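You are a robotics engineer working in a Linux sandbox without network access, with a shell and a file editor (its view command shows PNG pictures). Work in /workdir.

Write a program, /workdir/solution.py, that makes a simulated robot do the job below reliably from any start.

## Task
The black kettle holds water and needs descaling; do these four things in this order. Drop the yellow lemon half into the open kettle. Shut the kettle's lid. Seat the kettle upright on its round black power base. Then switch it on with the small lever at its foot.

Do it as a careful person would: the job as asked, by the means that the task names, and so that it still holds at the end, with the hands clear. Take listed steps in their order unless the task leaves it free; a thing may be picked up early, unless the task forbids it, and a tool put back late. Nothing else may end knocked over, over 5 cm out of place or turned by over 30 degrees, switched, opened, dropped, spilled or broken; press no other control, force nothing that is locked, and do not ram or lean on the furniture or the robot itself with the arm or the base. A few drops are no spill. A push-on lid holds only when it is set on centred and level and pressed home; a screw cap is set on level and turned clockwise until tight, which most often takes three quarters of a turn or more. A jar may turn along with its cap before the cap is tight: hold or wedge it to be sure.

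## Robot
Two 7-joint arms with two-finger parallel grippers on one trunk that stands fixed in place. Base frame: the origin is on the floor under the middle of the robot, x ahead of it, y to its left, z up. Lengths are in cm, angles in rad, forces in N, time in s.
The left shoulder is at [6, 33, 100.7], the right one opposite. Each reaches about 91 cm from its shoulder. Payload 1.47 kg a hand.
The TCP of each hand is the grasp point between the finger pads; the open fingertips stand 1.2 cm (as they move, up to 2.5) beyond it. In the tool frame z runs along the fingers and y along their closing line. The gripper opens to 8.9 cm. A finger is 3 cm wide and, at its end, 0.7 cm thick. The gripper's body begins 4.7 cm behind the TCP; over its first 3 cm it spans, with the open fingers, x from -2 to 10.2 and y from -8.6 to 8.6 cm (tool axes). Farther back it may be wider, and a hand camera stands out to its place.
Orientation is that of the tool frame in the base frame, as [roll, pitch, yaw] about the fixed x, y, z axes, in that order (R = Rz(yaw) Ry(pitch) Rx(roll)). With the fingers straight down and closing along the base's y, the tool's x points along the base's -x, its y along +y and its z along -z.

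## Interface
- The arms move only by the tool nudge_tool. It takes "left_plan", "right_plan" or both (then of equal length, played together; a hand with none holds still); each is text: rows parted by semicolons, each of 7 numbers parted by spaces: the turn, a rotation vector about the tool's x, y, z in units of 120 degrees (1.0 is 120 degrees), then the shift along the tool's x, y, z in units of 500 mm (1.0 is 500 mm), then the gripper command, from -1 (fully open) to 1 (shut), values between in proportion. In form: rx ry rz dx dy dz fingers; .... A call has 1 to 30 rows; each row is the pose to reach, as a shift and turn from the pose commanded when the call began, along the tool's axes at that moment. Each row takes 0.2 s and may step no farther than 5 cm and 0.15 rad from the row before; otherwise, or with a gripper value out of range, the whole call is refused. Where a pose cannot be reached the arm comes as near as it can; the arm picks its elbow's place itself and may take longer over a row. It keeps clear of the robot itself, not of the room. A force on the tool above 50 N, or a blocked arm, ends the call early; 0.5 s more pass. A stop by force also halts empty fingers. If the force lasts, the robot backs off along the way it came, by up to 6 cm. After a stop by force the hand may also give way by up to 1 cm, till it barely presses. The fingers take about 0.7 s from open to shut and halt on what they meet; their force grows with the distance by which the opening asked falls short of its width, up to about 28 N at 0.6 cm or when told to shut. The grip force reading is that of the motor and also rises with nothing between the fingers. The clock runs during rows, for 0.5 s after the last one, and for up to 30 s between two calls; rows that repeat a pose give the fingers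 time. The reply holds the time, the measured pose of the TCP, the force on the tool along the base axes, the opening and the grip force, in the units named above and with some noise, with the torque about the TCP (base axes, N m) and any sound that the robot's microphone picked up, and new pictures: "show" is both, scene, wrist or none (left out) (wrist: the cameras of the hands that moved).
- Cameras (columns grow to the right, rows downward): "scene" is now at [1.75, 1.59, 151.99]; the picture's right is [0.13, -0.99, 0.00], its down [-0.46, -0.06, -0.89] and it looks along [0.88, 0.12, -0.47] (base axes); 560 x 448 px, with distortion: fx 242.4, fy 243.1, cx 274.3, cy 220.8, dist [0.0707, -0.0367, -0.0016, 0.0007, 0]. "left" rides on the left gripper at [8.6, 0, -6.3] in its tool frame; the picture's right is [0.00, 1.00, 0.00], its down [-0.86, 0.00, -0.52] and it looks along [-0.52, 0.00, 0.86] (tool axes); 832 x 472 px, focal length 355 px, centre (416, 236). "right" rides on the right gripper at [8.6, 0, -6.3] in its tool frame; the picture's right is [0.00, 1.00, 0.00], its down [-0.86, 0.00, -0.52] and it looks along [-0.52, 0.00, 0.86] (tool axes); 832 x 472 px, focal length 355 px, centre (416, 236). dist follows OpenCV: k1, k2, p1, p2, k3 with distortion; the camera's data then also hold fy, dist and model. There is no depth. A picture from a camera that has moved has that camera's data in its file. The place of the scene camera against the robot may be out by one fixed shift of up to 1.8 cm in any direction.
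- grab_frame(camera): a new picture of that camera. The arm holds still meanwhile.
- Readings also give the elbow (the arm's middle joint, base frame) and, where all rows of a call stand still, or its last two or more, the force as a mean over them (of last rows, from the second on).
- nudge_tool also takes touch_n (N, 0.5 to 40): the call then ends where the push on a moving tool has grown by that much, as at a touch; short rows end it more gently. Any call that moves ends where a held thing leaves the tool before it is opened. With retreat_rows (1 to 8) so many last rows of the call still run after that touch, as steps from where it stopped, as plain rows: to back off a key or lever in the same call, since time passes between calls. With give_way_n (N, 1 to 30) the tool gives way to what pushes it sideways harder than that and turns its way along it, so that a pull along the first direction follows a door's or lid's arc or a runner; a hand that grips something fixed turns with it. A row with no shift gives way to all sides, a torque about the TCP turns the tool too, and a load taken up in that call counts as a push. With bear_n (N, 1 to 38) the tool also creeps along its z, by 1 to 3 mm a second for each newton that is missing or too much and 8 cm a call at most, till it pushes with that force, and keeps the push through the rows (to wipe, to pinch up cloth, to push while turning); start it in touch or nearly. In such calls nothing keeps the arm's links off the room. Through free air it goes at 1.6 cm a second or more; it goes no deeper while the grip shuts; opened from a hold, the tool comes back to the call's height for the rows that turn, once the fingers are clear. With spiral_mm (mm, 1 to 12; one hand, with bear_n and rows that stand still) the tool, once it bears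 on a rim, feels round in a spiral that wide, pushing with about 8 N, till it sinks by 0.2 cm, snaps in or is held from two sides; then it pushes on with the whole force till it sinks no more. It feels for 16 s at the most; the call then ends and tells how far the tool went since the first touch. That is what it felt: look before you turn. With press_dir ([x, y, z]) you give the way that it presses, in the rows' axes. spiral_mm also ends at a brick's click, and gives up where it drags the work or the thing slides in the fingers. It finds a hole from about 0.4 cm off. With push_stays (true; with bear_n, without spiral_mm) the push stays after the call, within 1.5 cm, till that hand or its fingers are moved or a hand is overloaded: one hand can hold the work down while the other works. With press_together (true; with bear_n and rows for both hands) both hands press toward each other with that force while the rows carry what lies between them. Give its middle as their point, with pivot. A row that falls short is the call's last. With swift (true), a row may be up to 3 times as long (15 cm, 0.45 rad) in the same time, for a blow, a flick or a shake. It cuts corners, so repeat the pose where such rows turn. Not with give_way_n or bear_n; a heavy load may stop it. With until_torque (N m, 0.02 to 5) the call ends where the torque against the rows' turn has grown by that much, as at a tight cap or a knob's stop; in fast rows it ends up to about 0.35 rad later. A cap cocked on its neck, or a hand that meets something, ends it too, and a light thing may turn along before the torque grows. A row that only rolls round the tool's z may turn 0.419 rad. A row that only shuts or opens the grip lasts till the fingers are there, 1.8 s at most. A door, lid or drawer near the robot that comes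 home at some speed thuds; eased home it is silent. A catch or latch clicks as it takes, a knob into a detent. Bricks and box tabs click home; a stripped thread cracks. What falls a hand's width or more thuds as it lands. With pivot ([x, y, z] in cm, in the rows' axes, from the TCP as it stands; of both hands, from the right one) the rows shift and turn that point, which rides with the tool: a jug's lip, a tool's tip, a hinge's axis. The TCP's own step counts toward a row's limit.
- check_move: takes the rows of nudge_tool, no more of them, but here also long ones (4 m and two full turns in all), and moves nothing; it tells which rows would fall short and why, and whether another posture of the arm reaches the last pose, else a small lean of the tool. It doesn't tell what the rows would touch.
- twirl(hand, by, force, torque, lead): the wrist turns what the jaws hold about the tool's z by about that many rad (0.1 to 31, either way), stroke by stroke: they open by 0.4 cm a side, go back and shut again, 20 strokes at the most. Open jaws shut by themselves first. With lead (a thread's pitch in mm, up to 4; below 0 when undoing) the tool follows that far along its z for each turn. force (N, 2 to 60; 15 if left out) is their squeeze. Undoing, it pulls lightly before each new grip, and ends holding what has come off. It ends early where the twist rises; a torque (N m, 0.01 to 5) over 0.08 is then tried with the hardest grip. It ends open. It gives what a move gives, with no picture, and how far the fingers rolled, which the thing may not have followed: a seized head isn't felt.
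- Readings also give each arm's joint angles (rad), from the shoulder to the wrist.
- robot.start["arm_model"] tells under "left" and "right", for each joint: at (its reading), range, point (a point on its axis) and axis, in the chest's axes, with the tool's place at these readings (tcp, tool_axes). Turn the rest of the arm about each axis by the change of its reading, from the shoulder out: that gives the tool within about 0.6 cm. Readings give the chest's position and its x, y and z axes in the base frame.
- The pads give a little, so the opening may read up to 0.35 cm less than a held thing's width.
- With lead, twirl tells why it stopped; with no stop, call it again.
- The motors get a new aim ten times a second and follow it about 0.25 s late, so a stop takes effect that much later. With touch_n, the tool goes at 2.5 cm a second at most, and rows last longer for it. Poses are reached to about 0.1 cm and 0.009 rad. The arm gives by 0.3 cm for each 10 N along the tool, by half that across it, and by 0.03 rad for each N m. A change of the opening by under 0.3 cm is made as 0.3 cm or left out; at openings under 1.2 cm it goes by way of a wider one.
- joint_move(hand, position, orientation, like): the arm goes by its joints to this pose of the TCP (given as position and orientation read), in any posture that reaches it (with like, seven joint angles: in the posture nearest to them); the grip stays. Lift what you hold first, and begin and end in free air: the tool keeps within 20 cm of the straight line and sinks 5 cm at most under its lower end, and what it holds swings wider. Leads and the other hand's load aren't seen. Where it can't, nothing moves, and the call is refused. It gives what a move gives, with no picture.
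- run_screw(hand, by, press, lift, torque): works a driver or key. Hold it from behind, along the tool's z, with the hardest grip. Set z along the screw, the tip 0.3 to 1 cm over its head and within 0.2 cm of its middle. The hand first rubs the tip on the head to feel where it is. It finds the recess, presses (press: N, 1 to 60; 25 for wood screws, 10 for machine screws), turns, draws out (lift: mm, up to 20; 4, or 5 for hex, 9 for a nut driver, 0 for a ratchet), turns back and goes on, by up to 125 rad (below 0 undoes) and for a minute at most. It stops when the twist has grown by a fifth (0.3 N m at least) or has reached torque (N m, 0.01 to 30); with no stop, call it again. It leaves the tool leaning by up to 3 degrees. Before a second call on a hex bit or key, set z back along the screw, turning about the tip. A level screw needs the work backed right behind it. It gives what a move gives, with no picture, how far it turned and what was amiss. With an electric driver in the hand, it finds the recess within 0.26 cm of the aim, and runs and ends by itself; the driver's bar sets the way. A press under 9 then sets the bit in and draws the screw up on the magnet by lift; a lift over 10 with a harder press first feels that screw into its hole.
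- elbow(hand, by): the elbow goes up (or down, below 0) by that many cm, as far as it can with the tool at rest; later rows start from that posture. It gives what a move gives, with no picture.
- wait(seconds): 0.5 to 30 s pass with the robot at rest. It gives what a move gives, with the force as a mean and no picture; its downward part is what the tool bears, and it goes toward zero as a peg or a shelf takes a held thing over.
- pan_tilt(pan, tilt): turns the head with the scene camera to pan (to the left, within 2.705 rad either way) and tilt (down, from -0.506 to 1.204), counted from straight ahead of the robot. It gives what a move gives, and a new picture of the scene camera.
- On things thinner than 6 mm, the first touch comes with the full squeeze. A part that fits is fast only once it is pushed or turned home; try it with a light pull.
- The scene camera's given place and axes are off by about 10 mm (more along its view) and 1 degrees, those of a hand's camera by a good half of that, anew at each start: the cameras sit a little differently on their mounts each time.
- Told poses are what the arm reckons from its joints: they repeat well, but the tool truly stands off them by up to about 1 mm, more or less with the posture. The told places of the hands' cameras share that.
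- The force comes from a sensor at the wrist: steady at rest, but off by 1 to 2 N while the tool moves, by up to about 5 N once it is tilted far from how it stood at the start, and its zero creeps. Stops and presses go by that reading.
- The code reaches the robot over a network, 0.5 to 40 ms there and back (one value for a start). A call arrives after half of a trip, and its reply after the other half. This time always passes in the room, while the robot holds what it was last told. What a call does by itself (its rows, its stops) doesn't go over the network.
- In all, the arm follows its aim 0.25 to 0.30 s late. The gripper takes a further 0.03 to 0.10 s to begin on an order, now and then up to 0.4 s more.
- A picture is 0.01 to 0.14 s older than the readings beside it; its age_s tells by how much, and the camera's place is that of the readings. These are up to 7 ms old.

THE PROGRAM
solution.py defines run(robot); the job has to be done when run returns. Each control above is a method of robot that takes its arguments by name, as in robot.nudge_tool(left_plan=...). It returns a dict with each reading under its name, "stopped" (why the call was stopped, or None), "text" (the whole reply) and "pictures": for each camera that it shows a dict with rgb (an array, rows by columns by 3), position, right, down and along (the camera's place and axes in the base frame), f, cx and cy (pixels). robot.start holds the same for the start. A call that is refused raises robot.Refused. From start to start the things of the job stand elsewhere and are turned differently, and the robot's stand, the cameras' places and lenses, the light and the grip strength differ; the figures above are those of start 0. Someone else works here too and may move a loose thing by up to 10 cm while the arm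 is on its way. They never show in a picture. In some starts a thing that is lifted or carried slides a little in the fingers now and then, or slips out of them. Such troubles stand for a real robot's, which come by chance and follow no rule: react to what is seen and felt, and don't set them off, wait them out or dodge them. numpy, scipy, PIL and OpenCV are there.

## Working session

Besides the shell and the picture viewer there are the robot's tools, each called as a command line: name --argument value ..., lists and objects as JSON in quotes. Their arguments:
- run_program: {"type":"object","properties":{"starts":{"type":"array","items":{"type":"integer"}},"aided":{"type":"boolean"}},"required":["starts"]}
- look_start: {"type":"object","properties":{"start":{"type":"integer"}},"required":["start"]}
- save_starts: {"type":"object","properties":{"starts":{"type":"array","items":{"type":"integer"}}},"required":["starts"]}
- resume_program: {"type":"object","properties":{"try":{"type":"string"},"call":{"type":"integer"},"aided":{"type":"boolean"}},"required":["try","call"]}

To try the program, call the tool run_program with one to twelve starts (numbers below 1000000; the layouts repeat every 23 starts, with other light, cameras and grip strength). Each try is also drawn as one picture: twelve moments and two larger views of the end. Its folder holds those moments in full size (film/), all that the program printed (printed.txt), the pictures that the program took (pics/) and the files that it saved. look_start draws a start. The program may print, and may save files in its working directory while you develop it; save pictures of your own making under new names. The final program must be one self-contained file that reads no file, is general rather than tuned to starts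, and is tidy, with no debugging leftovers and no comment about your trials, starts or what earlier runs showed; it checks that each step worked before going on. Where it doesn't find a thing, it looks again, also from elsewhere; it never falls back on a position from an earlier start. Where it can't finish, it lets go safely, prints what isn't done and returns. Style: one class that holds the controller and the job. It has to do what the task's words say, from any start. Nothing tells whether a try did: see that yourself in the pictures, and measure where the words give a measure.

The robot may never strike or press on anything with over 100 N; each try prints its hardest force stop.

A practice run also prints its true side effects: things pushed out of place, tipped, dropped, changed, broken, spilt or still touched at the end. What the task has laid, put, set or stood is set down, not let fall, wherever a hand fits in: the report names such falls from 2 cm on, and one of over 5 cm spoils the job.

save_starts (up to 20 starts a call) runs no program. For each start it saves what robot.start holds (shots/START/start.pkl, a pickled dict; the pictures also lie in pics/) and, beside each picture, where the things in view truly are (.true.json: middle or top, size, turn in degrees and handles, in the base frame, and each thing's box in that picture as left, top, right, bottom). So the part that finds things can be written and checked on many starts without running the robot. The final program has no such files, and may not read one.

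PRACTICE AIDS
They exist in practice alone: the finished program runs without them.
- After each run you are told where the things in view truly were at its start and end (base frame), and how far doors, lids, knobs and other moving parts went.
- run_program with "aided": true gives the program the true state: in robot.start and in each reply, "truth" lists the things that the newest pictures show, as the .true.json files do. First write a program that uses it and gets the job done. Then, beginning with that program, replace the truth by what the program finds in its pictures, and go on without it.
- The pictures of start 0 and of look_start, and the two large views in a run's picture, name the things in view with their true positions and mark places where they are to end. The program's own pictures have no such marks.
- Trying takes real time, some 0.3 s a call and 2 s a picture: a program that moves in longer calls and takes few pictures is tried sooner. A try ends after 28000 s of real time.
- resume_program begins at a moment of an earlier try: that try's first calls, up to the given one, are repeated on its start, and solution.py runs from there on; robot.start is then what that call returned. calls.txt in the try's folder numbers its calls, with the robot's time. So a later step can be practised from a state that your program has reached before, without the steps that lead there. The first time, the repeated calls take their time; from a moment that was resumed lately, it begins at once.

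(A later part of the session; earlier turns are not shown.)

View /workdir/runs/039_start21/film.png

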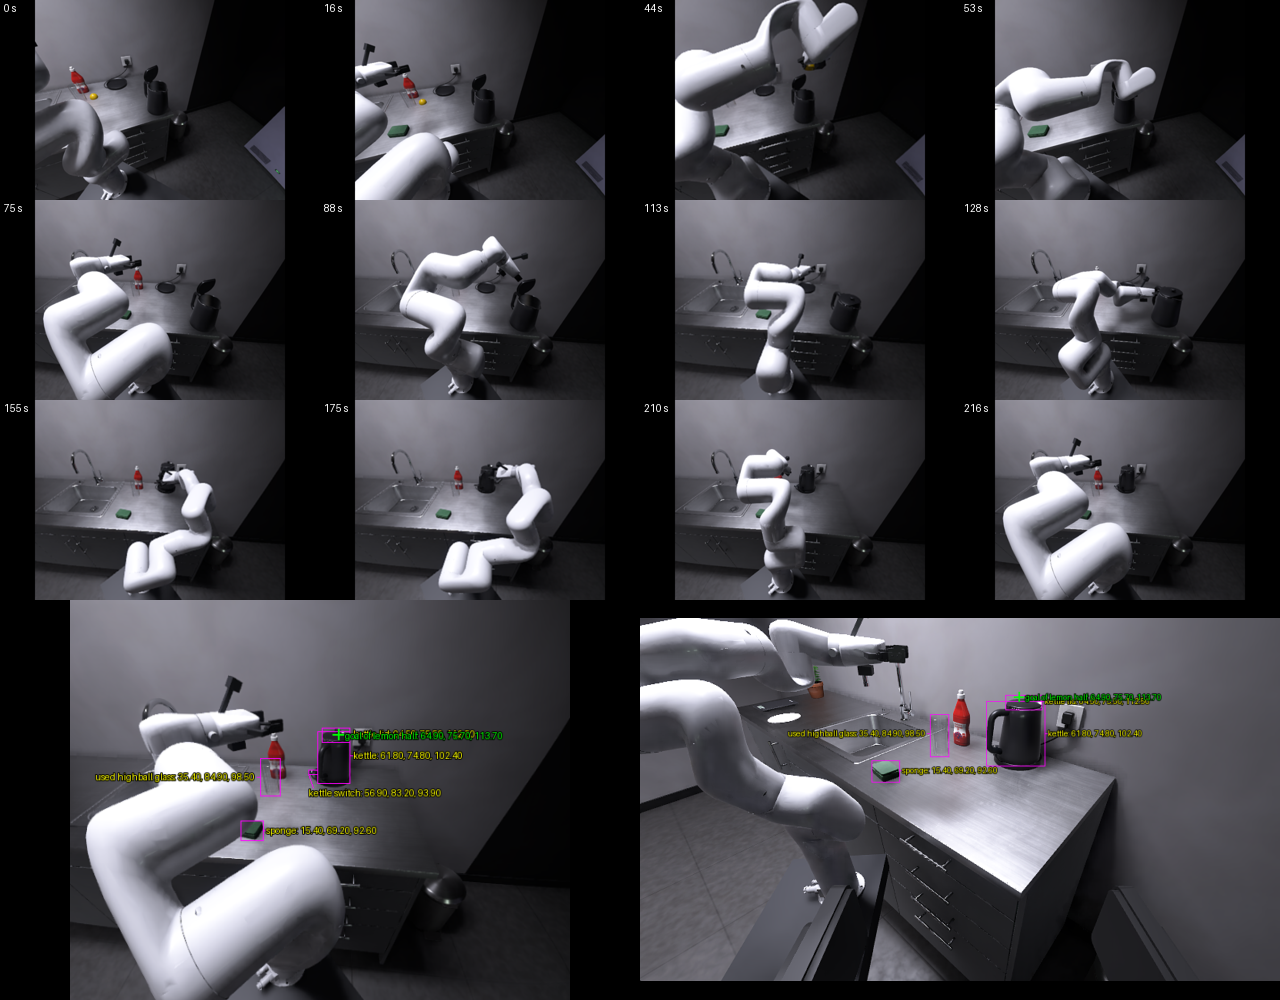

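```bash
cd /workdir && cat dev/mk.sh && dev/mk.sh && wc -l solution.py && awk 'length>100' solution.py | wc -l && ls && sed -n 1,420p solution.py
```

```text
#!/bin/sh
# usage: mk.sh [extra files]; builds solution.py from src (plus development extras)
cd /workdir && cat src/a_head.py src/b_arm.py src/c_things.py src/d_see.py src/dd_routes.py src/e0_job_core.py src/e_job_see.py src/f_job_plan.py src/g_job_steps.py "$@" > solution.py && python3 -c "exec(open('solution.py').read())" && wc -l solution.py
1547 solution.py
1547 solution.py
0
dev
pics
runs
shots
solution.py
src
src_v1
src_v2
src_v3
src_v4
start0
"""Descale a kettle: lemon in, lid shut, kettle on its base, lever down.

Lengths are in cm and angles in rad. The pose of a thing is (x, y, z, yaw, tilt about x, tilt
about y). A kettle's own x axis runs from the middle of its foot toward its handle. The counter's
own frame lies at its front right corner, x toward the wall and y toward the sink.
"""
import math
from collections import namedtuple
from contextlib import suppress
from functools import partial
from itertools import cycle, product

import cv2
import numpy as np
from scipy import ndimage
from scipy.linalg import block_diag
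from scipy.spatial.transform import Rotation

HANDS = ("left", "right")
OTHER = {"left": "right", "right": "left"}
UP = np.array([0.0, 0.0, 1.0])


def unit(v):
    v = np.asarray(v, float)
    return v / (np.linalg.norm(v, axis=-1, keepdims=True) + 1e-12)


def wrap(angle):
    return (angle + np.pi) % (2 * np.pi) - np.pi


def bearing(v):
    return np.arctan2(v[..., 1], v[..., 0])


def _turn(angle, i, j):
    angle = np.asarray(angle, float)
    m = np.zeros(angle.shape + (3, 3))
    m[..., i, i] = m[..., j, j] = np.cos(angle)
    m[..., j, i] = np.sin(angle)
    m[..., i, j] = -m[..., j, i]
    m[..., 3 - i - j, 3 - i - j] = 1.0
    return m


def rot_y(angle):
    return _turn(angle, 2, 0)


def rot_z(angle):
    return _turn(angle, 0, 1)


def rot(vector):
    return Rotation.from_rotvec(vector).as_matrix()


def rotvec(matrix):
    return Rotation.from_matrix(matrix).as_rotvec()


def axes_of(pose):
    return rot([pose[4], pose[5], 0.0]) @ rot_z(pose[3])


def frames_of(scene):
    return {name: (pose[:3], axes_of(pose)) for name, pose in scene.items()}


def placed(pose, points):
    """Points of a thing's own frame, in the base frame."""
    return np.asarray(points, float) @ axes_of(pose).T + pose[:3]


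def pose_of(origin, axes):
    """The pose of a thing that stands about upright."""
    tilt = np.cross(UP, axes[:, 2])
    tilt *= math.acos(min(axes[2, 2], 1.0)) / (np.linalg.norm(tilt) + 1e-12)
    return np.r_[origin, bearing((rot(-tilt) @ axes)[:, 0]), tilt[:2]]


def aim(azimuth, pitch, roll=0.0):
    """Tool axes with the fingers along the azimuth, pitched down; camera on top at roll 0."""
    level = np.array([[0.0, 0.0, 1.0], [0.0, -1.0, 0.0], [1.0, 0.0, 0.0]])
    return rot_z(azimuth) @ rot_y(pitch) @ level @ rot_z(roll)


def lathe(profile, centre=(0.0, 0.0), count=48):
    """Points of a body of revolution, from (radius, height) pairs."""
    a = np.linspace(0, 2 * np.pi, count, endpoint=False)
    return np.vstack([np.c_[centre[0] + r * np.cos(a), centre[1] + r * np.sin(a), np.full(count, z)]
                      for r, z in profile])


def ball(centre, radii):
    profile = [(math.cos(a), math.sin(a)) for a in np.linspace(-1.4, 1.4, 9)]
    return lathe(profile, count=16) * radii + centre


def box(xs, ys, zs):
    return np.array([(x, y, z) for x in xs for y in ys for z in zs], float)


# The arms: two mirrored chains of joints that turn about z, y, z, y, z, y, z.
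SHOULDER = {"left": np.array([6.0, 33.0, 100.7]), "right": np.array([6.0, -33.0, 100.7])}
SIGNS = {"left": np.array([-1.0, 1, -1, 1, -1, 1, -1]), "right": np.ones(7)}
UPPER_ARM = np.array([5.25, 0.0, 29.3])
FOREARM = np.array([-7.75, 0.0, 34.25])
WRIST_TO_TCP = np.array([-7.6, 0.0, 24.68])
FLANGE = np.diag([-1.0, -1.0, 1.0])
LOWEST = np.array([-3.054, -2.024, -3.054, -0.052, -3.054, -1.658, -3.054])
HIGHEST = np.array([3.054, 2.059, 3.054, 3.159, 3.054, 3.106, 3.054])
ELBOW_STRAIGHT = 0.4
REST = np.array([-0.51, -0.58, -0.21, 2.24, 1.39, 1.53, -1.66])
RAISED = np.array([-0.02, -0.45, 0.14, 1.73, 0.58, 0.95, -0.58])
WIDE = np.array([-0.49, -0.6, 0.01, 2.03, 0.71, 1.01, -1.01])
# These postures look at this point ahead. A place to look from is such a posture, how much of the
# way the arms turn from there toward the work, and how far the head glances to the work's left.
AHEAD = np.array([72.0, 0.0, 0.0])
VANTAGES = ((REST, 1, 0.07), (RAISED, 1, -0.05), (WIDE, 0, 0.3), (REST, 1, -0.3))
OPEN = 8.9

# Balls that fill the right arm: the joint that carries each, its place from that joint, its radius.
ARM_BALLS = np.array([
    (2, -5, 0, -8, 5.8), (2, 0, 0, 0, 5.8),
    (3, 0, -8.5, 0, 5.8), (3, -4, -8.5, 6, 5.5), (3, -7.75, -8, 12, 5.8), (3, -7.75, 0, 12.5, 5.6),
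    (4, 0, 0, -15, 5), (4, 0, -4, -9, 5), (4, 0, -6.5, -4, 4.5), (4, 0, -6, 0, 4.8),
    (5, 0, 0.5, 0, 5.2), (5, -6.5, 0, -0.5, 5), (5, -7.6, 0, 5.5, 4.5)])


def chain(hand, joints):
    """Origin and axes of each of the seven joints; the last pair is the tool's pose."""
    joints = np.asarray(joints) * SIGNS[hand]
    axes = [rot_z(joints[..., 0])]
    for k in range(1, 7):
        axes.append(axes[-1] @ (rot_y if k % 2 else rot_z)(joints[..., k]))
    axes[6] = axes[6] @ FLANGE
    elbow = SHOULDER[hand] + axes[2] @ UPPER_ARM
    wrist = elbow + axes[3] @ FOREARM
    shoulder = np.broadcast_to(SHOULDER[hand], elbow.shape)
    origins = [shoulder, shoulder, elbow, elbow, wrist, wrist, wrist + axes[5] @ WRIST_TO_TCP]
    return np.stack(origins, -2), np.stack(axes, -3)


def postures(hand, point, axes):
    """Joint angles that reach a tool pose, for a sweep of the last joint."""
    last = np.linspace(-2.95, 2.95, 61)
    sixth = axes @ FLANGE @ rot_z(-last)
    wrist = point - sixth @ WRIST_TO_TCP - SHOULDER[hand]
    upper, fore = np.linalg.norm(UPPER_ARM), np.linalg.norm(FOREARM)
    bend = ((wrist ** 2).sum(1) - upper ** 2 - fore ** 2) / (2 * upper * fore)
    elbow = np.arccos(np.clip(bend, -1, 1)) + ELBOW_STRAIGHT
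    fourth, line = rot_y(elbow), unit(wrist)
    own_line = unit(UPPER_ARM + fourth @ FOREARM)
    own_hinge = np.broadcast_to([0.0, 1.0, 0.0], line.shape)
    own = np.stack([own_line, own_hinge, np.cross(own_line, own_hinge)], 1)
    # The arm swivels about the shoulder-wrist line until the fifth and sixth axes are square.
    along = (sixth[:, :, 1] * line).sum(1)
    across = sixth[:, :, 1] - along[:, None] * line
    fifth = (own @ fourth[:, :, 2:])[..., 0]
    swivel = -fifth[:, 0] * along / (fifth[:, 2] * np.linalg.norm(across, axis=1) + 1e-9)
    possible = (np.abs(bend) < 1) & (np.abs(swivel) < 1)
    found = []
    for angle in np.arccos(np.clip(swivel, -1, 1)) * [[1], [-1]]:
        normal = (np.cos(angle)[:, None] * unit(across)
                  + np.sin(angle)[:, None] * np.cross(line, unit(across)))
        third = np.stack([line, np.cross(normal, line), normal], 2) @ own
        rest = (third @ fourth).transpose(0, 2, 1) @ sixth
        for s in (1, -1):
            found.append(np.c_[
                np.arctan2(s * third[:, 1, 2], s * third[:, 0, 2]),
                s * np.arccos(np.clip(third[:, 2, 2], -1, 1)),
                np.arctan2(s * third[:, 2, 1], -s * third[:, 2, 0]), elbow,
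                np.arctan2(-rest[:, 0, 1], rest[:, 1, 1]),
                np.arctan2(-rest[:, 2, 0], rest[:, 2, 2]), last][possible])
    found = np.vstack(found) * SIGNS[hand]
    return found[((found > LOWEST) & (found < HIGHEST)).all(1)]


def track(hand, joints, point, axes):
    """The least joint motion that takes the tool to a near pose, and by how much it misses."""
    for _ in range(3):
        origins, frames = chain(hand, joints)
        hinges = np.stack([frames[:, k, :, 1 if k % 2 else 2] for k in range(7)], 1)
        hinges = hinges * SIGNS[hand][:, None]
        slope = np.concatenate([np.cross(hinges, origins[:, 6:] - origins) / 30, hinges], 2)
        miss = np.c_[(point - origins[:, 6]) / 30, np.cross(frames[:, 6], axes, axis=1).sum(2) / 2]
        square = slope.transpose(0, 2, 1) @ slope + 1e-4 * np.eye(6)
        joints = joints + (slope @ np.linalg.solve(square, miss[..., None]))[..., 0]
    return joints, 30 * np.linalg.norm(miss, axis=1)


def stretch(hand, points, axes):
    """How near to its shoulder the wrist can be with the tool at this pose."""
    offset = points - WRIST_TO_TCP[2] * axes[..., 2] - SHOULDER[hand]
    along = (offset * axes[..., 2]).sum(-1)
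    across = np.linalg.norm(offset - along[..., None] * axes[..., 2], axis=-1)
    return np.hypot(along, across + WRIST_TO_TCP[0])


def shoulder_torque(hand, joints, place, weight):
    """What the shoulder bears (N m) of its elbow, wrist and hand, and of a weight at a place."""
    origins, axes = chain(hand, joints)
    places = np.concatenate([origins[..., 2::2, :], place[..., None, :]], -2) - SHOULDER[hand]
    return np.abs((places @ axes[..., 0, :, :1])[..., 0] @ [41, 30, 8, weight]) / 100


def fingertip(gap):
    """How far the fingertips stand beyond the TCP."""
    return 2.5 - 1.3 * (gap / OPEN) ** 2.5


def sized(centres, radii):
    return np.concatenate([centres, np.broadcast_to(radii, centres[..., :1].shape)], -1)


def hand_balls(points, axes, gap):
    """Balls (x, y, z, radius) that fill the hand; the first ten are its fingers."""
    gap = np.asarray(gap, float)
    tip, half = fingertip(gap), gap / 2
    rows = [(x, side * (half + out), tip - back, radius) for side in (1, -1)
            for x, out, back, radius in ((0.8, 0.35, 0.7, 0.75), (-0.8, 0.35, 0.7, 0.75),
                                         (0, 0.5, 2.6, 1.5), (0, 1.3, 5.2, 1.7), (0, 2.6, 8, 1.7))]
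    rows += [(0, side * y, z, radius) for side in (1, -1)
             for y, z, radius in ((2.6, -7.8, 3.0), (2.2, -11.5, 3.7))]
    rows += [(0, 0, -15.5, 4.5), (9.1, 0, -8, 2.4), (5.5, 0, -10.5, 1.6)]
    local = np.stack([np.stack(np.broadcast_arrays(*row, gap)[:4], -1) for row in rows], -2)
    return sized(points[..., None, :] + local[..., :3] @ np.swapaxes(axes, -1, -2), local[..., 3:])


def arm_balls(hand, joints, gap):
    """Balls that fill an arm and then its hand."""
    origins, axes = chain(hand, joints)
    joint = ARM_BALLS[:, 0].astype(int)
    local = ARM_BALLS[:, 1:4] * [1, SIGNS[hand][0], 1]
    centres = origins[..., joint, :] + (axes[..., joint, :, :] @ local[..., None])[..., 0]
    return np.concatenate([sized(centres, ARM_BALLS[:, 4:]),
                           hand_balls(origins[..., 6, :], axes[..., 6, :, :], gap)], -2)


def clear_of(balls, posts):
    """Each ball's distance to the nearest upright cylinder (x, y, radius, bottom, top)."""
    x, y, z, radius = np.moveaxis(balls, -1, 0).astype(np.float32)
    least = np.full(x.shape, 99.0, np.float32)
    for px, py, width, bottom, top in np.asarray(posts, np.float32):
        side = np.sqrt((x - px) ** 2 + (y - py) ** 2) - width
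        over = np.maximum(z - top, bottom - z)
        least = np.minimum(least, np.sqrt(np.maximum(side, 0) ** 2 + np.maximum(over, 0) ** 2))
    return least - radius


# The things, each as convex parts in its own frame.
COUNTER_TOP = 91.0
ON_COUNTER = np.array([0, 0, COUNTER_TOP, 0, 0, 0])
COUNTER_DEPTH = 62.0
SINK_BEGINS = 76.0
WORK_MIDDLE = (24.0, 27.0, 0.0)
HINGE = np.array([6.25, 0.0, 19.9])
LID_OPEN = math.radians(82)
HANDLE_LINE = [(6.5, 17.9), (9.9, 17.9), (11.5, 17.25), (12.17, 15.65), (12.6, 6.9), (11.95, 5.3),
               (10.35, 4.35), (7.5, 3.6)]
LEVER_ANGLE = math.radians(-60)
LEVER = rot_z(LEVER_ANGLE) @ [11.3, 0.0, 2.6]
SEAT_HEIGHT = 1.65
KETTLE_WEIGHT = 14.0
# Nearer than this to the middle of its base, a kettle stands at least partly on it.
ON_BASE = 16.5


def kettle_parts(lid_angle):
    joints = [ball((x, 0, z), 1.06) for x, z in HANDLE_LINE]
    lid = lathe([(5.6, -0.6), (5.8, 0.05), (4.05, 0.65)], centre=(-6.15, 0))
    lid[:, 0] = np.maximum(lid[:, 0], -10.0)
    knob = ball((-7.4, 0, 2.2), (1.2, 1.2, 0.6))
    return [lathe([(7.6, 0), (7.85, 0.6), (7.75, 2), (6.95, 10), (5.85, 19.3)]),
            np.vstack([box([-7.9], [-0.5, 0.5], [19.5]), box([-5.5], [-2.5, 2.5], [19.3]),
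                       [-6.5, 0, 16.7]]),
            box([9.7, 12.55], [-1.23, 1.23], [2.1, 2.35]) @ rot_z(LEVER_ANGLE).T,
            *(np.vstack(pair) for pair in zip(joints, joints[1:])),
            *(part @ rot_y(lid_angle).T + HINGE for part in (lid, knob))]


KETTLE_PARTS = {"open": kettle_parts(LID_OPEN), "shut": kettle_parts(0.0)}
PARTS = {"base": [lathe([(8.85, 0), (8.95, 1.2), (8.87, 2.3)])],
         "lemon": [lathe([(2.65, 0), (2.7, 1.2), (2.27, 2.4), (1.5, 3.4), (0.3, 4.35)], count=24)],
         "counter": [box([0, COUNTER_DEPTH], [0, 100], [0])]}
COLOUR = {"kettle": "black", "base": "black", "counter": "black", "lemon": "yellow",
          "sponge": "green", "bottle": "red"}
# Radius at the foot, radius at the top and height of each thing's bulk.
BULK = {"kettle": (7.8, 5.9, 19.3), "base": (8.9, 8.9, 2.3), "lemon": (2.8, 2.0, 3.4),
        "sponge": (4.2, 4.2, 3.2), "bottle": (2.8, 2.6, 18.0)}

# How much of a thing's outline has to lie on edges for it to count as seen, or as plainly seen.
SEEN = {"kettle": 0.6, "base": 0.55, "lemon": 0.35, "counter": 0.3}
PLAIN = 0.68
# How much each thing's outline counts for placing the cameras.
TELLING = {"kettle": 0.5, "base": 0.1, "lemon": 0.5, "counter": 0.1}

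# What to keep clear of, as upright cylinders (x, y, radius, bottom, top) in the owner's frame.
FITTINGS = {"sponge": (11.8, 63, 6, 0, 3.5), "glass": (37, 60, 4, 0, 15.5),
            "bottle": (50, 60, 5, 0, 26), "plug": (61, 19.8, 2.7, 11, 19.5),
            "tap": (47, 100, 14, 0, 38), "wall": (COUNTER_DEPTH + 3000, 30, 3000, -91, 200)}
KETTLE_POSTS = [(0, 0, 7.8, 0, 5), (0, 0, 7.3, 0, 11), (0, 0, 6.7, 0, 15), (0, 0, 6.1, 0, 19.6),
                (-6.3, 0, 1.7, 17, 19.6), (7.8, 0, 1.2, 2.5, 19), (10, 0, 1.2, 3, 19),
                (12.4, 0, 1.2, 4.5, 18), (LEVER[0], LEVER[1], 1.6, 1, 2.6)]
LID_POSTS = {"shut": [(0, 0, 5.8, 19, 20.6), (-1.2, 0, 1.3, 19, 22.8)],
             "open": [(5.2, y, 1.0, 19.6, 29.8) for y in np.linspace(-5, 5, 8)]
             + [(7.0, 0, 1.1, 26.2, 28.8)]}
POSTS = {"counter": list(FITTINGS.values()), "base": [(0, 0, 9.0, 0, 2.3)],
         "lemon": [(0, 0, 2.8, 0, 4.3)], "unseen": [(1032, 0, 1000, 0, COUNTER_TOP + 30)]}
TRUNK = [(-3, 0, 13, 0, 160), (6, 33, 8, 0, 110), (6, -33, 8, 0, 110)]
# Balls (x, y, z, radius) that fill a kettle that is carried.
KETTLE_BALLS = np.vstack([np.c_[lathe([(6.9, 1.0)], count=12), np.ones(12)],
                          [(0, 0, 8, 6.5), (0, 0, 15, 5.8), (12.3, 0, 7, 1.4), (12.3, 0, 16, 1.4),
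                           (LEVER[0], LEVER[1], 2.6, 1.5), (5.5, 0, 25, 3)]])


# The cameras sit a little off their told poses; these offsets are estimated along with the things.
CAMERAS = ("scene", "left", "right")
MOUNT_PLAY = np.r_[[0.8, 0.8, 1.5] + [0.011] * 3, ([0.4, 0.4, 0.9] + [0.007] * 3) * 2]
MOUNT_TRUST = np.diag(MOUNT_PLAY ** -2)
# How far a pose may stray from its guess in a fit.
STANDING = np.diag([4, 4, 0.03, 0.3, 0.001, 0.001])
ADRIFT = np.diag([4, 4, 2, 0.3, 0.1, 0.1])
TUMBLED = np.diag([4, 4, 0.3, 0.001, 0.4, 0.4])
# The outline of an open finger's tip as its own camera sees it, in the tool's frame.
FINGERTIP = np.array([(1.46, 5.17, -0.3), (1.46, 5.17, 1.16), (1.46, 4.6, 1.16),
                      (1.2, 4.43, 1.16), (-1.46, 4.43, 1.16), (-1.46, 4.43, -1.8)])
Fit = namedtuple("Fit", "pose support trust pull")


def prepared(picture):
    """A picture with one channel for each colour; a thing is higher in its own than around it."""
    red, green, blue = cv2.split(cv2.GaussianBlur(picture["rgb"].astype(np.float32), (0, 0), 0.9))
    total = red + green + blue + 45
    view = dict(picture, axes=np.c_[picture["right"], picture["down"], picture["along"]])
    view["black"] = -np.log(total)
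    yellow = np.minimum(red, green) - blue - np.abs(red - green) / 2
    view["yellow"] = 3 * np.maximum(yellow, 0) / total
    view["pale yellow"] = 0.7 * np.tanh(view["yellow"] / 0.3)
    view["green"] = 5 * np.maximum(green - np.maximum(red, blue), 0) / total
    view["red"] = 2 * np.maximum(red - 1.3 * np.maximum(green, blue), 0) / total
    return view


def project(view, mount, points):
    """Pixels of base-frame points, for a camera that is off its told pose by mount."""
    seen = ((points - view["position"]) @ view["axes"] - mount[:3]) @ rot(mount[3:])
    depth = np.maximum(seen[..., 2], 1.0)
    x, y = seen[..., 0] / depth, seen[..., 1] / depth
    if "dist" in view:
        k1, k2, p1, p2, k3 = view["dist"][:5]
        r = np.minimum(x * x + y * y, 2.2)
        radial = 1 + r * (k1 + r * (k2 + r * k3))
        x, y = (x * radial + 2 * p1 * x * y + p2 * (r + 2 * x * x),
                y * radial + 2 * p2 * x * y + p1 * (r + 2 * y * y))
    return np.stack([view["cx"] + view["f"] * x, view["cy"] + view.get("fy", view["f"]) * y], -1)


def sample(image, pixels, outside=0.0):
    return ndimage.map_coordinates(image, [pixels[..., 1], pixels[..., 0]], order=1, cval=outside)


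def paint(mask, pixels, value=1.0):
    hull = cv2.convexHull(np.round(np.clip(pixels, -5000, 5000)).astype(np.int32))
    cv2.fillConvexPoly(mask, hull, value)


def pixels_per_cm(view, point):
    return view["f"] / max((point - view["position"]) @ view["axes"][:, 2], 5.0)


def outline(view, mount, pose, parts, hidden):
    """Visible points on the outline of convex parts, in their own frame, with outward normals."""
    covered = hidden.copy()
    spacing = np.clip(0.6 * pixels_per_cm(view, pose[:3]), 3.0, 5.0)
    points, pixels, normals = [], [], []
    for part in parts:
        flat = np.clip(project(view, mount, placed(pose, part)), -5000, 5000)
        paint(covered, flat)
        ring = cv2.convexHull(flat.astype(np.float32), returnPoints=False)[:, 0]
        ring = np.r_[ring, ring[0]]
        sides = np.diff(flat[ring], axis=0)
        ends = np.cumsum(np.linalg.norm(sides, axis=1) + 1e-9)
        places = np.arange(0, ends[-1], spacing)
        side = np.searchsorted(ends, places)
        share = ((ends[side] - places) / (np.linalg.norm(sides[side], axis=1) + 1e-9))[:, None]
        points.append(part[ring[side]] * share + part[ring[side + 1]] * (1 - share))
        pixels.append(flat[ring[side]] * share + flat[ring[side + 1]] * (1 - share))
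        normals.append(unit(sides[side, ::-1] * [1, -1]))
    points, pixels, normals = np.vstack(points), np.vstack(pixels), np.vstack(normals)
    visible = (sample(covered, pixels + 2.5 * normals, 1.0) + sample(hidden, pixels, 1.0)) == 0
    return points[visible], normals[visible]


def edge(image, pixels, normals):
    """How steeply the image falls along the normals, where it does not change across them."""
    across = normals[..., ::-1] * [1, -1]
    fall = sample(image, pixels - normals) - sample(image, pixels + normals)
    skew = sample(image, pixels - across) - sample(image, pixels + across)
    fall = fall * fall ** 2 / (fall ** 2 + 4 * skew ** 2 + 1e-9)
    return np.maximum(fall, -0.5 * fall)


def sureness(fall):
    return fall ** 2 / (fall ** 2 + 0.07 ** 2)


def nearest_edges(image, pixels, normals, reach):
    """Offset along each normal to its best edge within reach (pixels), and how sure that is."""
    steps = np.linspace(-reach, reach, int(4 * reach) + 1)
    fall = edge(image, pixels[:, None] + steps[:, None] * normals[:, None], normals[:, None])
    middle = fall[:, 1:-1]
    peaks = (middle >= fall[:, :-2]) & (middle >= fall[:, 2:])
    score = peaks * np.sqrt(middle) * np.exp(-(steps[1:-1] / reach) ** 2)
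    best = score.argmax(1) + 1
    before, peak, after = (fall[np.arange(len(best)), best + k] for k in (-1, 0, 1))
    nudge = np.clip((after - before) / (4 * peak - 2 * before - 2 * after + 1e-9), -0.5, 0.5)
    return steps[best] + nudge * (steps[1] - steps[0]), sureness(peak) * (score.max(1) > 0)
```

run_program --starts '[240,244,233,250,231,236,249,248,245,251,237,246]'

```text
start 240: the program ran to its end; ended at 356 s after 293 calls; force stops 0; side effects: none; picture: runs/040_start240/film.png
truly, at the start (base frame, cm): lemon half middle [93.7, 21.4, 93.0], turned -3.0 degrees; kettle middle [64.5, 8.5, 100.8], turned -137.0 degrees; kettle lid middle [63.0, 7.0, 116.6], turned to 81.8 degrees (shut 0.0, open 82.0); kettle base top [90.2, -20.8, 92.7], turned 60.0 degrees; kettle switch middle [56.2, 13.9, 93.2], turned to 0.0 degrees (shut 0.0, open 14.0)
truly, at the end (base frame, cm): kettle middle [88.7, -23.1, 102.4], turned -116.0 degrees; kettle lid middle [90.0, -20.6, 112.5], turned to -0.0 degrees (shut 0.0, open 82.0); kettle switch middle [79.1, -21.0, 93.9], turned to 14.0 degrees (shut 0.0, open 14.0)
truly, parts that move: kettle lid turns from 0 (shut) to 82 (open) degrees: 81.8 at the start, -0 to 82 on the way, -0 at the end; kettle switch turns from 0 (shut) to 14 (open) degrees: 0 at the start, 0 to 14 on the way, 14 at the end; top sink unit drawer slides from 0 (shut) to 475 (open) mm: 0 at the start, 0 to 0 on the way, 0 at the end; second sink unit drawer slides from 0 (shut) to 475 (open) mm: 0 at the start, 0 to 0 on the way, 0 at the end
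Next: drop the lemon into the kettle.
Next: drop the lemon into the kettle.
Next: shut the lid.
Next: seat the kettle on its base.
Setback: the right arm finds no way.
Next: seat the kettle on its base.
Next: seat the kettle on its base.
Next: switch the kettle on.
Done.

start 244: the program ran to its end; ended at 254 s after 200 calls; force stops 0; side effects: none; picture: runs/040_start244/film.png
truly, at the start (base frame, cm): lemon half middle [66.3, 10.2, 93.0], turned -175.0 degrees; kettle middle [69.2, -9.0, 100.8], turned -14.0 degrees; kettle lid middle [71.4, -9.5, 116.6], turned to 81.8 degrees (shut 0.0, open 82.0); kettle base top [84.5, 17.4, 92.7], turned 139.0 degrees; kettle switch middle [69.3, -18.9, 93.2], turned to 0.0 degrees (shut 0.0, open 14.0)
truly, at the end (base frame, cm): kettle middle [82.9, 14.7, 102.4], turned -121.0 degrees; kettle lid middle [84.4, 17.1, 112.5], turned to -0.0 degrees (shut 0.0, open 82.0); kettle switch middle [73.5, 17.7, 93.9], turned to 14.0 degrees (shut 0.0, open 14.0); sponge middle [59.8, 43.0, 92.6]
truly, parts that move: kettle lid turns from 0 (shut) to 82 (open) degrees: 81.8 at the start, -0 to 82 on the way, -0 at the end; kettle switch turns from 0 (shut) to 14 (open) degrees: 0 at the start, 0 to 14 on the way, 14 at the end; top sink unit drawer slides from 0 (shut) to 475 (open) mm: 0 at the start, 0 to 0 on the way, 0 at the end; second sink unit drawer slides from 0 (shut) to 475 (open) mm: 0 at the start, 0 to 0 on the way, 0 at the end; third sink unit drawer slides from 0 (shut) to 475 (open) mm: 0 at the start, 0 to 0 on the way, 0 at the end
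Next: drop the lemon into the kettle.
Next: shut the lid.
Next: shut the lid.
Next: seat the kettle on its base.
Next: switch the kettle on.
Done.

start 233: the program ran to its end; ended at 331 s after 257 calls; force stops 0; side effects: none; picture: runs/040_start233/film.png
truly, at the start (base frame, cm): lemon half middle [57.0, 22.1, 93.0], turned 32.0 degrees; kettle middle [60.7, 3.6, 100.8], turned 82.0 degrees; kettle lid middle [60.9, 5.7, 116.6], turned to 81.8 degrees (shut 0.0, open 82.0); kettle base top [87.7, 13.5, 92.7], turned 173.0 degrees; kettle switch middle [70.6, 4.6, 93.2], turned to 0.0 degrees (shut 0.0, open 14.0)
truly, at the end (base frame, cm): kettle middle [85.1, 12.0, 102.4], turned -153.0 degrees; kettle lid middle [87.6, 13.2, 112.5], turned to -0.0 degrees (shut 0.0, open 82.0); kettle switch middle [78.6, 19.4, 93.9], turned to 14.0 degrees (shut 0.0, open 14.0); sponge middle [59.8, 38.0, 92.6]
truly, parts that move: kettle lid turns from 0 (shut) to 82 (open) degrees: 81.8 at the start, -0 to 81.9 on the way, -0 at the end; kettle switch turns from 0 (shut) to 14 (open) degrees: 0 at the start, 0 to 14 on the way, 14 at the end; top sink unit drawer slides from 0 (shut) to 475 (open) mm: 0 at the start, 0 to 0 on the way, 0 at the end; second sink unit drawer slides from 0 (shut) to 475 (open) mm: 0 at the start, 0 to 0 on the way, 0 at the end
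Next: drop the lemon into the kettle.
Next: shut the lid.
Next: shut the lid.
Next: seat the kettle on its base.
Next: switch the kettle on.
Done.

start 250: the program ran to its end; ended at 221 s after 183 calls; force stops 0; side effects: none; picture: runs/040_start250/film.png
truly, at the start (base frame, cm): lemon half middle [80.0, 21.4, 93.0], turned 34.0 degrees; kettle middle [58.5, 7.2, 100.8], turned 108.0 degrees; kettle lid middle [57.8, 9.2, 116.6], turned to 81.8 degrees (shut 0.0, open 82.0); kettle base top [91.1, -4.1, 92.7], turned -44.0 degrees; kettle switch middle [66.9, 12.5, 93.2], turned to 0.0 degrees (shut 0.0, open 14.0)
truly, at the end (base frame, cm): kettle middle [88.3, -2.7, 102.4], turned 159.0 degrees; kettle lid middle [90.9, -3.8, 112.5], turned to -0.0 degrees (shut 0.0, open 82.0); kettle switch middle [89.4, 7.0, 93.9], turned to 14.0 degrees (shut 0.0, open 14.0); sponge middle [59.8, 43.0, 92.6]
truly, parts that move: kettle lid turns from 0 (shut) to 82 (open) degrees: 81.8 at the start, -0 to 81.8 on the way, -0 at the end; kettle switch turns from 0 (shut) to 14 (open) degrees: 0 at the start, 0 to 14 on the way, 14 at the end; top sink unit drawer slides from 0 (shut) to 475 (open) mm: 0 at the start, 0 to 0 on the way, 0 at the end; second sink unit drawer slides from 0 (shut) to 475 (open) mm: 0 at the start, 0 to 0 on the way, 0 at the end
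Next: drop the lemon into the kettle.
Next: shut the lid.
Next: seat the kettle on its base.
Next: switch the kettle on.
Done.

start 231: the program ran to its end; ended at 193 s after 160 calls; force stops 0; side effects: none; picture: runs/040_start231/film.png
truly, at the start (base frame, cm): lemon half middle [88.7, 30.8, 93.0], turned -8.0 degrees; kettle middle [49.2, 14.5, 100.8], turned -116.0 degrees; kettle lid middle [48.3, 12.5, 116.6], turned to 81.8 degrees (shut 0.0, open 82.0); kettle base top [79.3, -13.0, 92.7], turned -170.0 degrees; kettle switch middle [39.4, 16.6, 93.2], turned to 0.0 degrees (shut 0.0, open 14.0)
truly, at the end (base frame, cm): kettle middle [77.0, -15.6, 102.4], turned -133.0 degrees; kettle lid middle [78.9, -13.5, 112.5], turned to -0.0 degrees (shut 0.0, open 82.0); kettle switch middle [68.4, -10.8, 93.9], turned to 14.0 degrees (shut 0.0, open 14.0); kettle base plug middle [80.2, -24.0, 108.0], turned -135.0 degrees
truly, parts that move: kettle lid turns from 0 (shut) to 82 (open) degrees: 81.8 at the start, -0 to 81.8 on the way, -0 at the end; kettle switch turns from 0 (shut) to 14 (open) degrees: 0 at the start, 0 to 14 on the way, 14 at the end; top sink unit drawer slides from 0 (shut) to 475 (open) mm: 0 at the start, 0 to 0 on the way, 0 at the end; second sink unit drawer slides from 0 (shut) to 475 (open) mm: 0 at the start, 0 to 0 on the way, 0 at the end; tap lever turns from 0 (shut) to 40 (open) degrees: -0 at the start, -0 to -0 on the way, -0 at the end
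Next: drop the lemon into the kettle.
Next: shut the lid.
Next: seat the kettle on its base.
Next: switch the kettle on.
Done.

start 236: the program ran to its end; ended at 190 s after 159 calls; force stops 0; side effects: none; picture: runs/040_start236/film.png
truly, at the start (base frame, cm): lemon half middle [58.8, 35.2, 93.0], turned 110.0 degrees; kettle middle [52.8, 8.5, 100.8], turned -5.0 degrees; kettle lid middle [55.0, 8.4, 116.6], turned to 81.8 degrees (shut 0.0, open 82.0); kettle base top [73.3, -16.6, 92.7], turned 98.0 degrees; kettle switch middle [54.3, -1.3, 93.2], turned to 0.0 degrees (shut 0.0, open 14.0)
truly, at the end (base frame, cm): kettle middle [72.3, -19.8, 102.4], turned -111.0 degrees; kettle lid middle [73.4, -17.3, 112.5], turned to -0.0 degrees (shut 0.0, open 82.0); kettle switch middle [62.6, -18.6, 93.9], turned to 14.0 degrees (shut 0.0, open 14.0); kettle base plug middle [80.2, -24.0, 108.0], turned -135.0 degrees; kettle base cord middle [73.2, -29.4, 97.5]
truly, parts that move: kettle lid turns from 0 (shut) to 82 (open) degrees: 81.8 at the start, -0 to 81.8 on the way, -0 at the end; kettle switch turns from 0 (shut) to 14 (open) degrees: 0 at the start, 0 to 14 on the way, 14 at the end; top sink unit drawer slides from 0 (shut) to 475 (open) mm: 0 at the start, 0 to 0 on the way, 0 at the end; second sink unit drawer slides from 0 (shut) to 475 (open) mm: 0 at the start, 0 to 0 on the way, 0 at the end
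Next: drop the lemon into the kettle.
Next: shut the lid.
Next: seat the kettle on its base.
Next: switch the kettle on.
Done.

start 249: the program ran to its end; ended at 193 s after 164 calls; force stops 0; side effects: none; picture: runs/040_start249/film.png
truly, at the start (base frame, cm): lemon half middle [73.1, 27.6, 93.0], turned -83.0 degrees; kettle middle [49.9, 14.0, 100.8], turned 47.0 degrees; kettle lid middle [51.3, 15.6, 116.6], turned to 81.8 degrees (shut 0.0, open 82.0); kettle base top [69.6, -18.9, 92.7], turned -51.0 degrees; kettle switch middle [58.6, 9.1, 93.2], turned to 0.0 degrees (shut 0.0, open 14.0)
truly, at the end (base frame, cm): kettle middle [67.8, -15.9, 102.4], turned 117.0 degrees; kettle lid middle [69.0, -18.5, 112.5], turned to -0.0 degrees (shut 0.0, open 82.0); kettle switch middle [75.2, -9.5, 93.9], turned to 13.7 degrees (shut 0.0, open 14.0); kettle base plug middle [80.2, -24.0, 108.0], turned -135.0 degrees
truly, parts that move: kettle lid turns from 0 (shut) to 82 (open) degrees: 81.8 at the start, -0 to 81.8 on the way, -0 at the end; kettle switch turns from 0 (shut) to 14 (open) degrees: 0 at the start, 0 to 14 on the way, 13.7 at the end; top sink unit drawer slides from 0 (shut) to 475 (open) mm: 0 at the start, 0 to 0 on the way, 0 at the end; second sink unit drawer slides from 0 (shut) to 475 (open) mm: 0 at the start, 0 to 0 on the way, 0 at the end
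Next: drop the lemon into the kettle.
Next: shut the lid.
Next: seat the kettle on its base.
Next: switch the kettle on.
Done.

start 248: the program ran to its end; ended at 236 s after 199 calls; force stops 0; side effects: none; picture: runs/040_start248/film.png
truly, at the start (base frame, cm): lemon half middle [51.3, 25.2, 93.0], turned -68.0 degrees; kettle middle [85.9, -18.0, 100.8], turned -173.0 degrees; kettle lid middle [83.7, -18.4, 116.6], turned to 81.8 degrees (shut 0.0, open 82.0); kettle base top [88.9, 14.3, 92.7], turned -113.0 degrees; kettle switch middle [82.3, -8.8, 93.2], turned to 0.0 degrees (shut 0.0, open 14.0)
truly, at the end (base frame, cm): kettle middle [86.4, 12.5, 102.4], turned -143.0 degrees; kettle lid middle [88.7, 14.2, 112.5], turned to -0.0 degrees (shut 0.0, open 82.0); kettle switch middle [78.8, 18.7, 93.9], turned to 14.0 degrees (shut 0.0, open 14.0); sponge middle [59.8, 38.0, 92.6]
truly, parts that move: kettle lid turns from 0 (shut) to 82 (open) degrees: 81.8 at the start, -0 to 81.9 on the way, -0 at the end; kettle switch turns from 0 (shut) to 14 (open) degrees: 0 at the start, 0 to 14 on the way, 14 at the end; top sink unit drawer slides from 0 (shut) to 475 (open) mm: 0 at the start, 0 to 0 on the way, 0 at the end; second sink unit drawer slides from 0 (shut) to 475 (open) mm: 0 at the start, 0 to 0 on the way, 0 at the end
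Next: drop the lemon into the kettle.
Next: shut the lid.
Next: shut the lid.
Next: seat the kettle on its base.
Next: switch the kettle on.
Done.

start 245: the program ran to its end; ended at 287 s after 201 calls; force stops 0; side effects: none; picture: runs/040_start245/film.png
truly, at the start (base frame, cm): lemon half middle [39.6, -33.2, 93.0], turned -78.0 degrees; kettle middle [42.5, -64.3, 100.8], turned 52.0 degrees; kettle lid middle [43.7, -62.6, 116.6], turned to 81.8 degrees (shut 0.0, open 82.0); kettle base top [75.8, -65.2, 92.7], turned -141.0 degrees; kettle switch middle [51.5, -68.4, 93.2], turned to 0.0 degrees (shut 0.0, open 14.0)
truly, at the end (base frame, cm): kettle middle [72.8, -65.8, 102.4], turned -173.0 degrees; kettle lid middle [75.6, -65.6, 112.5], turned to -0.0 degrees (shut 0.0, open 82.0); kettle switch middle [69.4, -56.6, 93.9], turned to 14.0 degrees (shut 0.0, open 14.0)
truly, parts that move: kettle lid turns from 0 (shut) to 82 (open) degrees: 81.8 at the start, -0 to 82 on the way, -0 at the end; kettle switch turns from 0 (shut) to 14 (open) degrees: 0 at the start, 0 to 14 on the way, 14 at the end; top sink unit drawer slides from 0 (shut) to 475 (open) mm: 0 at the start, 0 to 0 on the way, 0 at the end; second sink unit drawer slides from 0 (shut) to 475 (open) mm: 0 at the start, 0 to 0 on the way, 0 at the end
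Next: drop the lemon into the kettle.
Next: shut the lid.
Next: shut the lid.
Setback: the kettle has been moved.
Next: seat the kettle on its base.
Next: switch the kettle on.
Done.

start 251: the program ran to its end; ended at 227 s after 175 calls; force stops 0; side effects: none; picture: runs/040_start251/film.png
truly, at the start (base frame, cm): lemon half middle [42.2, 80.5, 93.0], turned 140.0 degrees; kettle middle [53.8, 32.0, 100.8], turned 70.0 degrees; kettle lid middle [54.5, 34.1, 116.6], turned to 81.8 degrees (shut 0.0, open 82.0); kettle base top [64.8, 76.1, 92.7], turned -19.0 degrees
truly, at the end (base frame, cm): kettle middle [61.9, 74.9, 102.4], turned -164.0 degrees; kettle lid middle [64.6, 75.6, 112.5], turned to -0.0 degrees (shut 0.0, open 82.0); kettle switch middle [57.0, 83.5, 93.9], turned to 14.0 degrees (shut 0.0, open 14.0); sponge middle [15.4, 69.2, 92.6]; used highball glass middle [35.3, 84.9, 98.5], turned -135.0 degrees
truly, parts that move: kettle lid turns from 0 (shut) to 82 (open) degrees: 81.8 at the start, -0 to 81.8 on the way, -0 at the end; kettle switch turns from 0 (shut) to 14 (open) degrees: 0 at the start, 0 to 14 on the way, 14 at the end; top sink unit drawer slides from 0 (shut) to 475 (open) mm: 0 at the start, 0 to 0 on the way, 0 at the end; second sink unit drawer slides from 0 (shut) to 475 (open) mm: 0 at the start, 0 to 0 on the way, 0 at the end; tap spout turns from 0 (shut) to 60 (open) degrees: 0 at the start, 0 to 0 on the way, 0 at the end; tap lever turns from 0 (shut) to 40 (open) degrees: -0 at the start, -0 to -0 on the way, -0 at the end
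Next: drop the lemon into the kettle.
Next: shut the lid.
Next: seat the kettle on its base.
Next: switch the kettle on.
Done.

start 237: the program ran to its end; ended at 233 s after 194 calls; force stops 0; side effects: none; picture: runs/040_start237/film.png
truly, at the start (base frame, cm): lemon half middle [79.1, 23.7, 93.0], turned 87.0 degrees; kettle middle [80.9, -17.7, 100.8], turned 8.0 degrees; kettle lid middle [83.0, -17.3, 116.6], turned to 81.8 degrees (shut 0.0, open 82.0); kettle base top [70.1, 5.5, 92.7], turned 166.0 degrees; kettle switch middle [84.6, -26.9, 93.2], turned to 0.0 degrees (shut 0.0, open 14.0)
truly, at the end (base frame, cm): kettle middle [71.9, 2.8, 102.4], turned -57.0 degrees; kettle lid middle [70.4, 5.2, 112.5], turned to -0.0 degrees (shut 0.0, open 82.0); kettle switch middle [65.2, -4.4, 93.9], turned to 14.0 degrees (shut 0.0, open 14.0); sponge middle [59.8, 38.0, 92.6]
truly, parts that move: kettle lid turns from 0 (shut) to 82 (open) degrees: 81.8 at the start, -0 to 81.9 on the way, -0 at the end; kettle switch turns from 0 (shut) to 14 (open) degrees: 0 at the start, 0 to 14 on the way, 14 at the end; top sink unit drawer slides from 0 (shut) to 475 (open) mm: 0 at the start, 0 to 0 on the way, 0 at the end; second sink unit drawer slides from 0 (shut) to 475 (open) mm: 0 at the start, 0 to 0 on the way, 0 at the end
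Next: drop the lemon into the kettle.
Next: shut the lid.
Next: shut the lid.
Next: seat the kettle on its base.
Next: switch the kettle on.
Done.

start 246: the program ran to its end; ended at 283 s after 218 calls; force stops 0; side effects: none; picture: runs/040_start246/film.png
truly, at the start (base frame, cm): lemon half middle [52.1, 26.3, 93.0], turned -174.0 degrees; kettle middle [56.8, 5.8, 100.8], turned 87.0 degrees; kettle lid middle [56.8, 8.0, 116.6], turned to 81.8 degrees (shut 0.0, open 82.0); kettle base top [90.2, 9.0, 92.7], turned 92.0 degrees; kettle switch middle [66.5, 7.7, 93.2], turned to 0.0 degrees (shut 0.0, open 14.0)
truly, at the end (base frame, cm): kettle middle [87.6, 7.9, 102.4], turned -155.0 degrees; kettle lid middle [90.2, 9.1, 112.5], turned to -0.0 degrees (shut 0.0, open 82.0); kettle switch middle [81.5, 15.6, 93.9], turned to 14.0 degrees (shut 0.0, open 14.0); sponge middle [59.8, 38.0, 92.6]
truly, parts that move: kettle lid turns from 0 (shut) to 82 (open) degrees: 81.8 at the start, -0 to 81.9 on the way, -0 at the end; kettle switch turns from 0 (shut) to 14 (open) degrees: 0 at the start, 0 to 14 on the way, 14 at the end; top sink unit drawer slides from 0 (shut) to 475 (open) mm: 0 at the start, 0 to 0 on the way, 0 at the end; second sink unit drawer slides from 0 (shut) to 475 (open) mm: 0 at the start, 0 to 0 on the way, 0 at the end
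Next: drop the lemon into the kettle.
Next: shut the lid.
Next: shut the lid.
Next: seat the kettle on its base.
Next: switch the kettle on.
Done.
```

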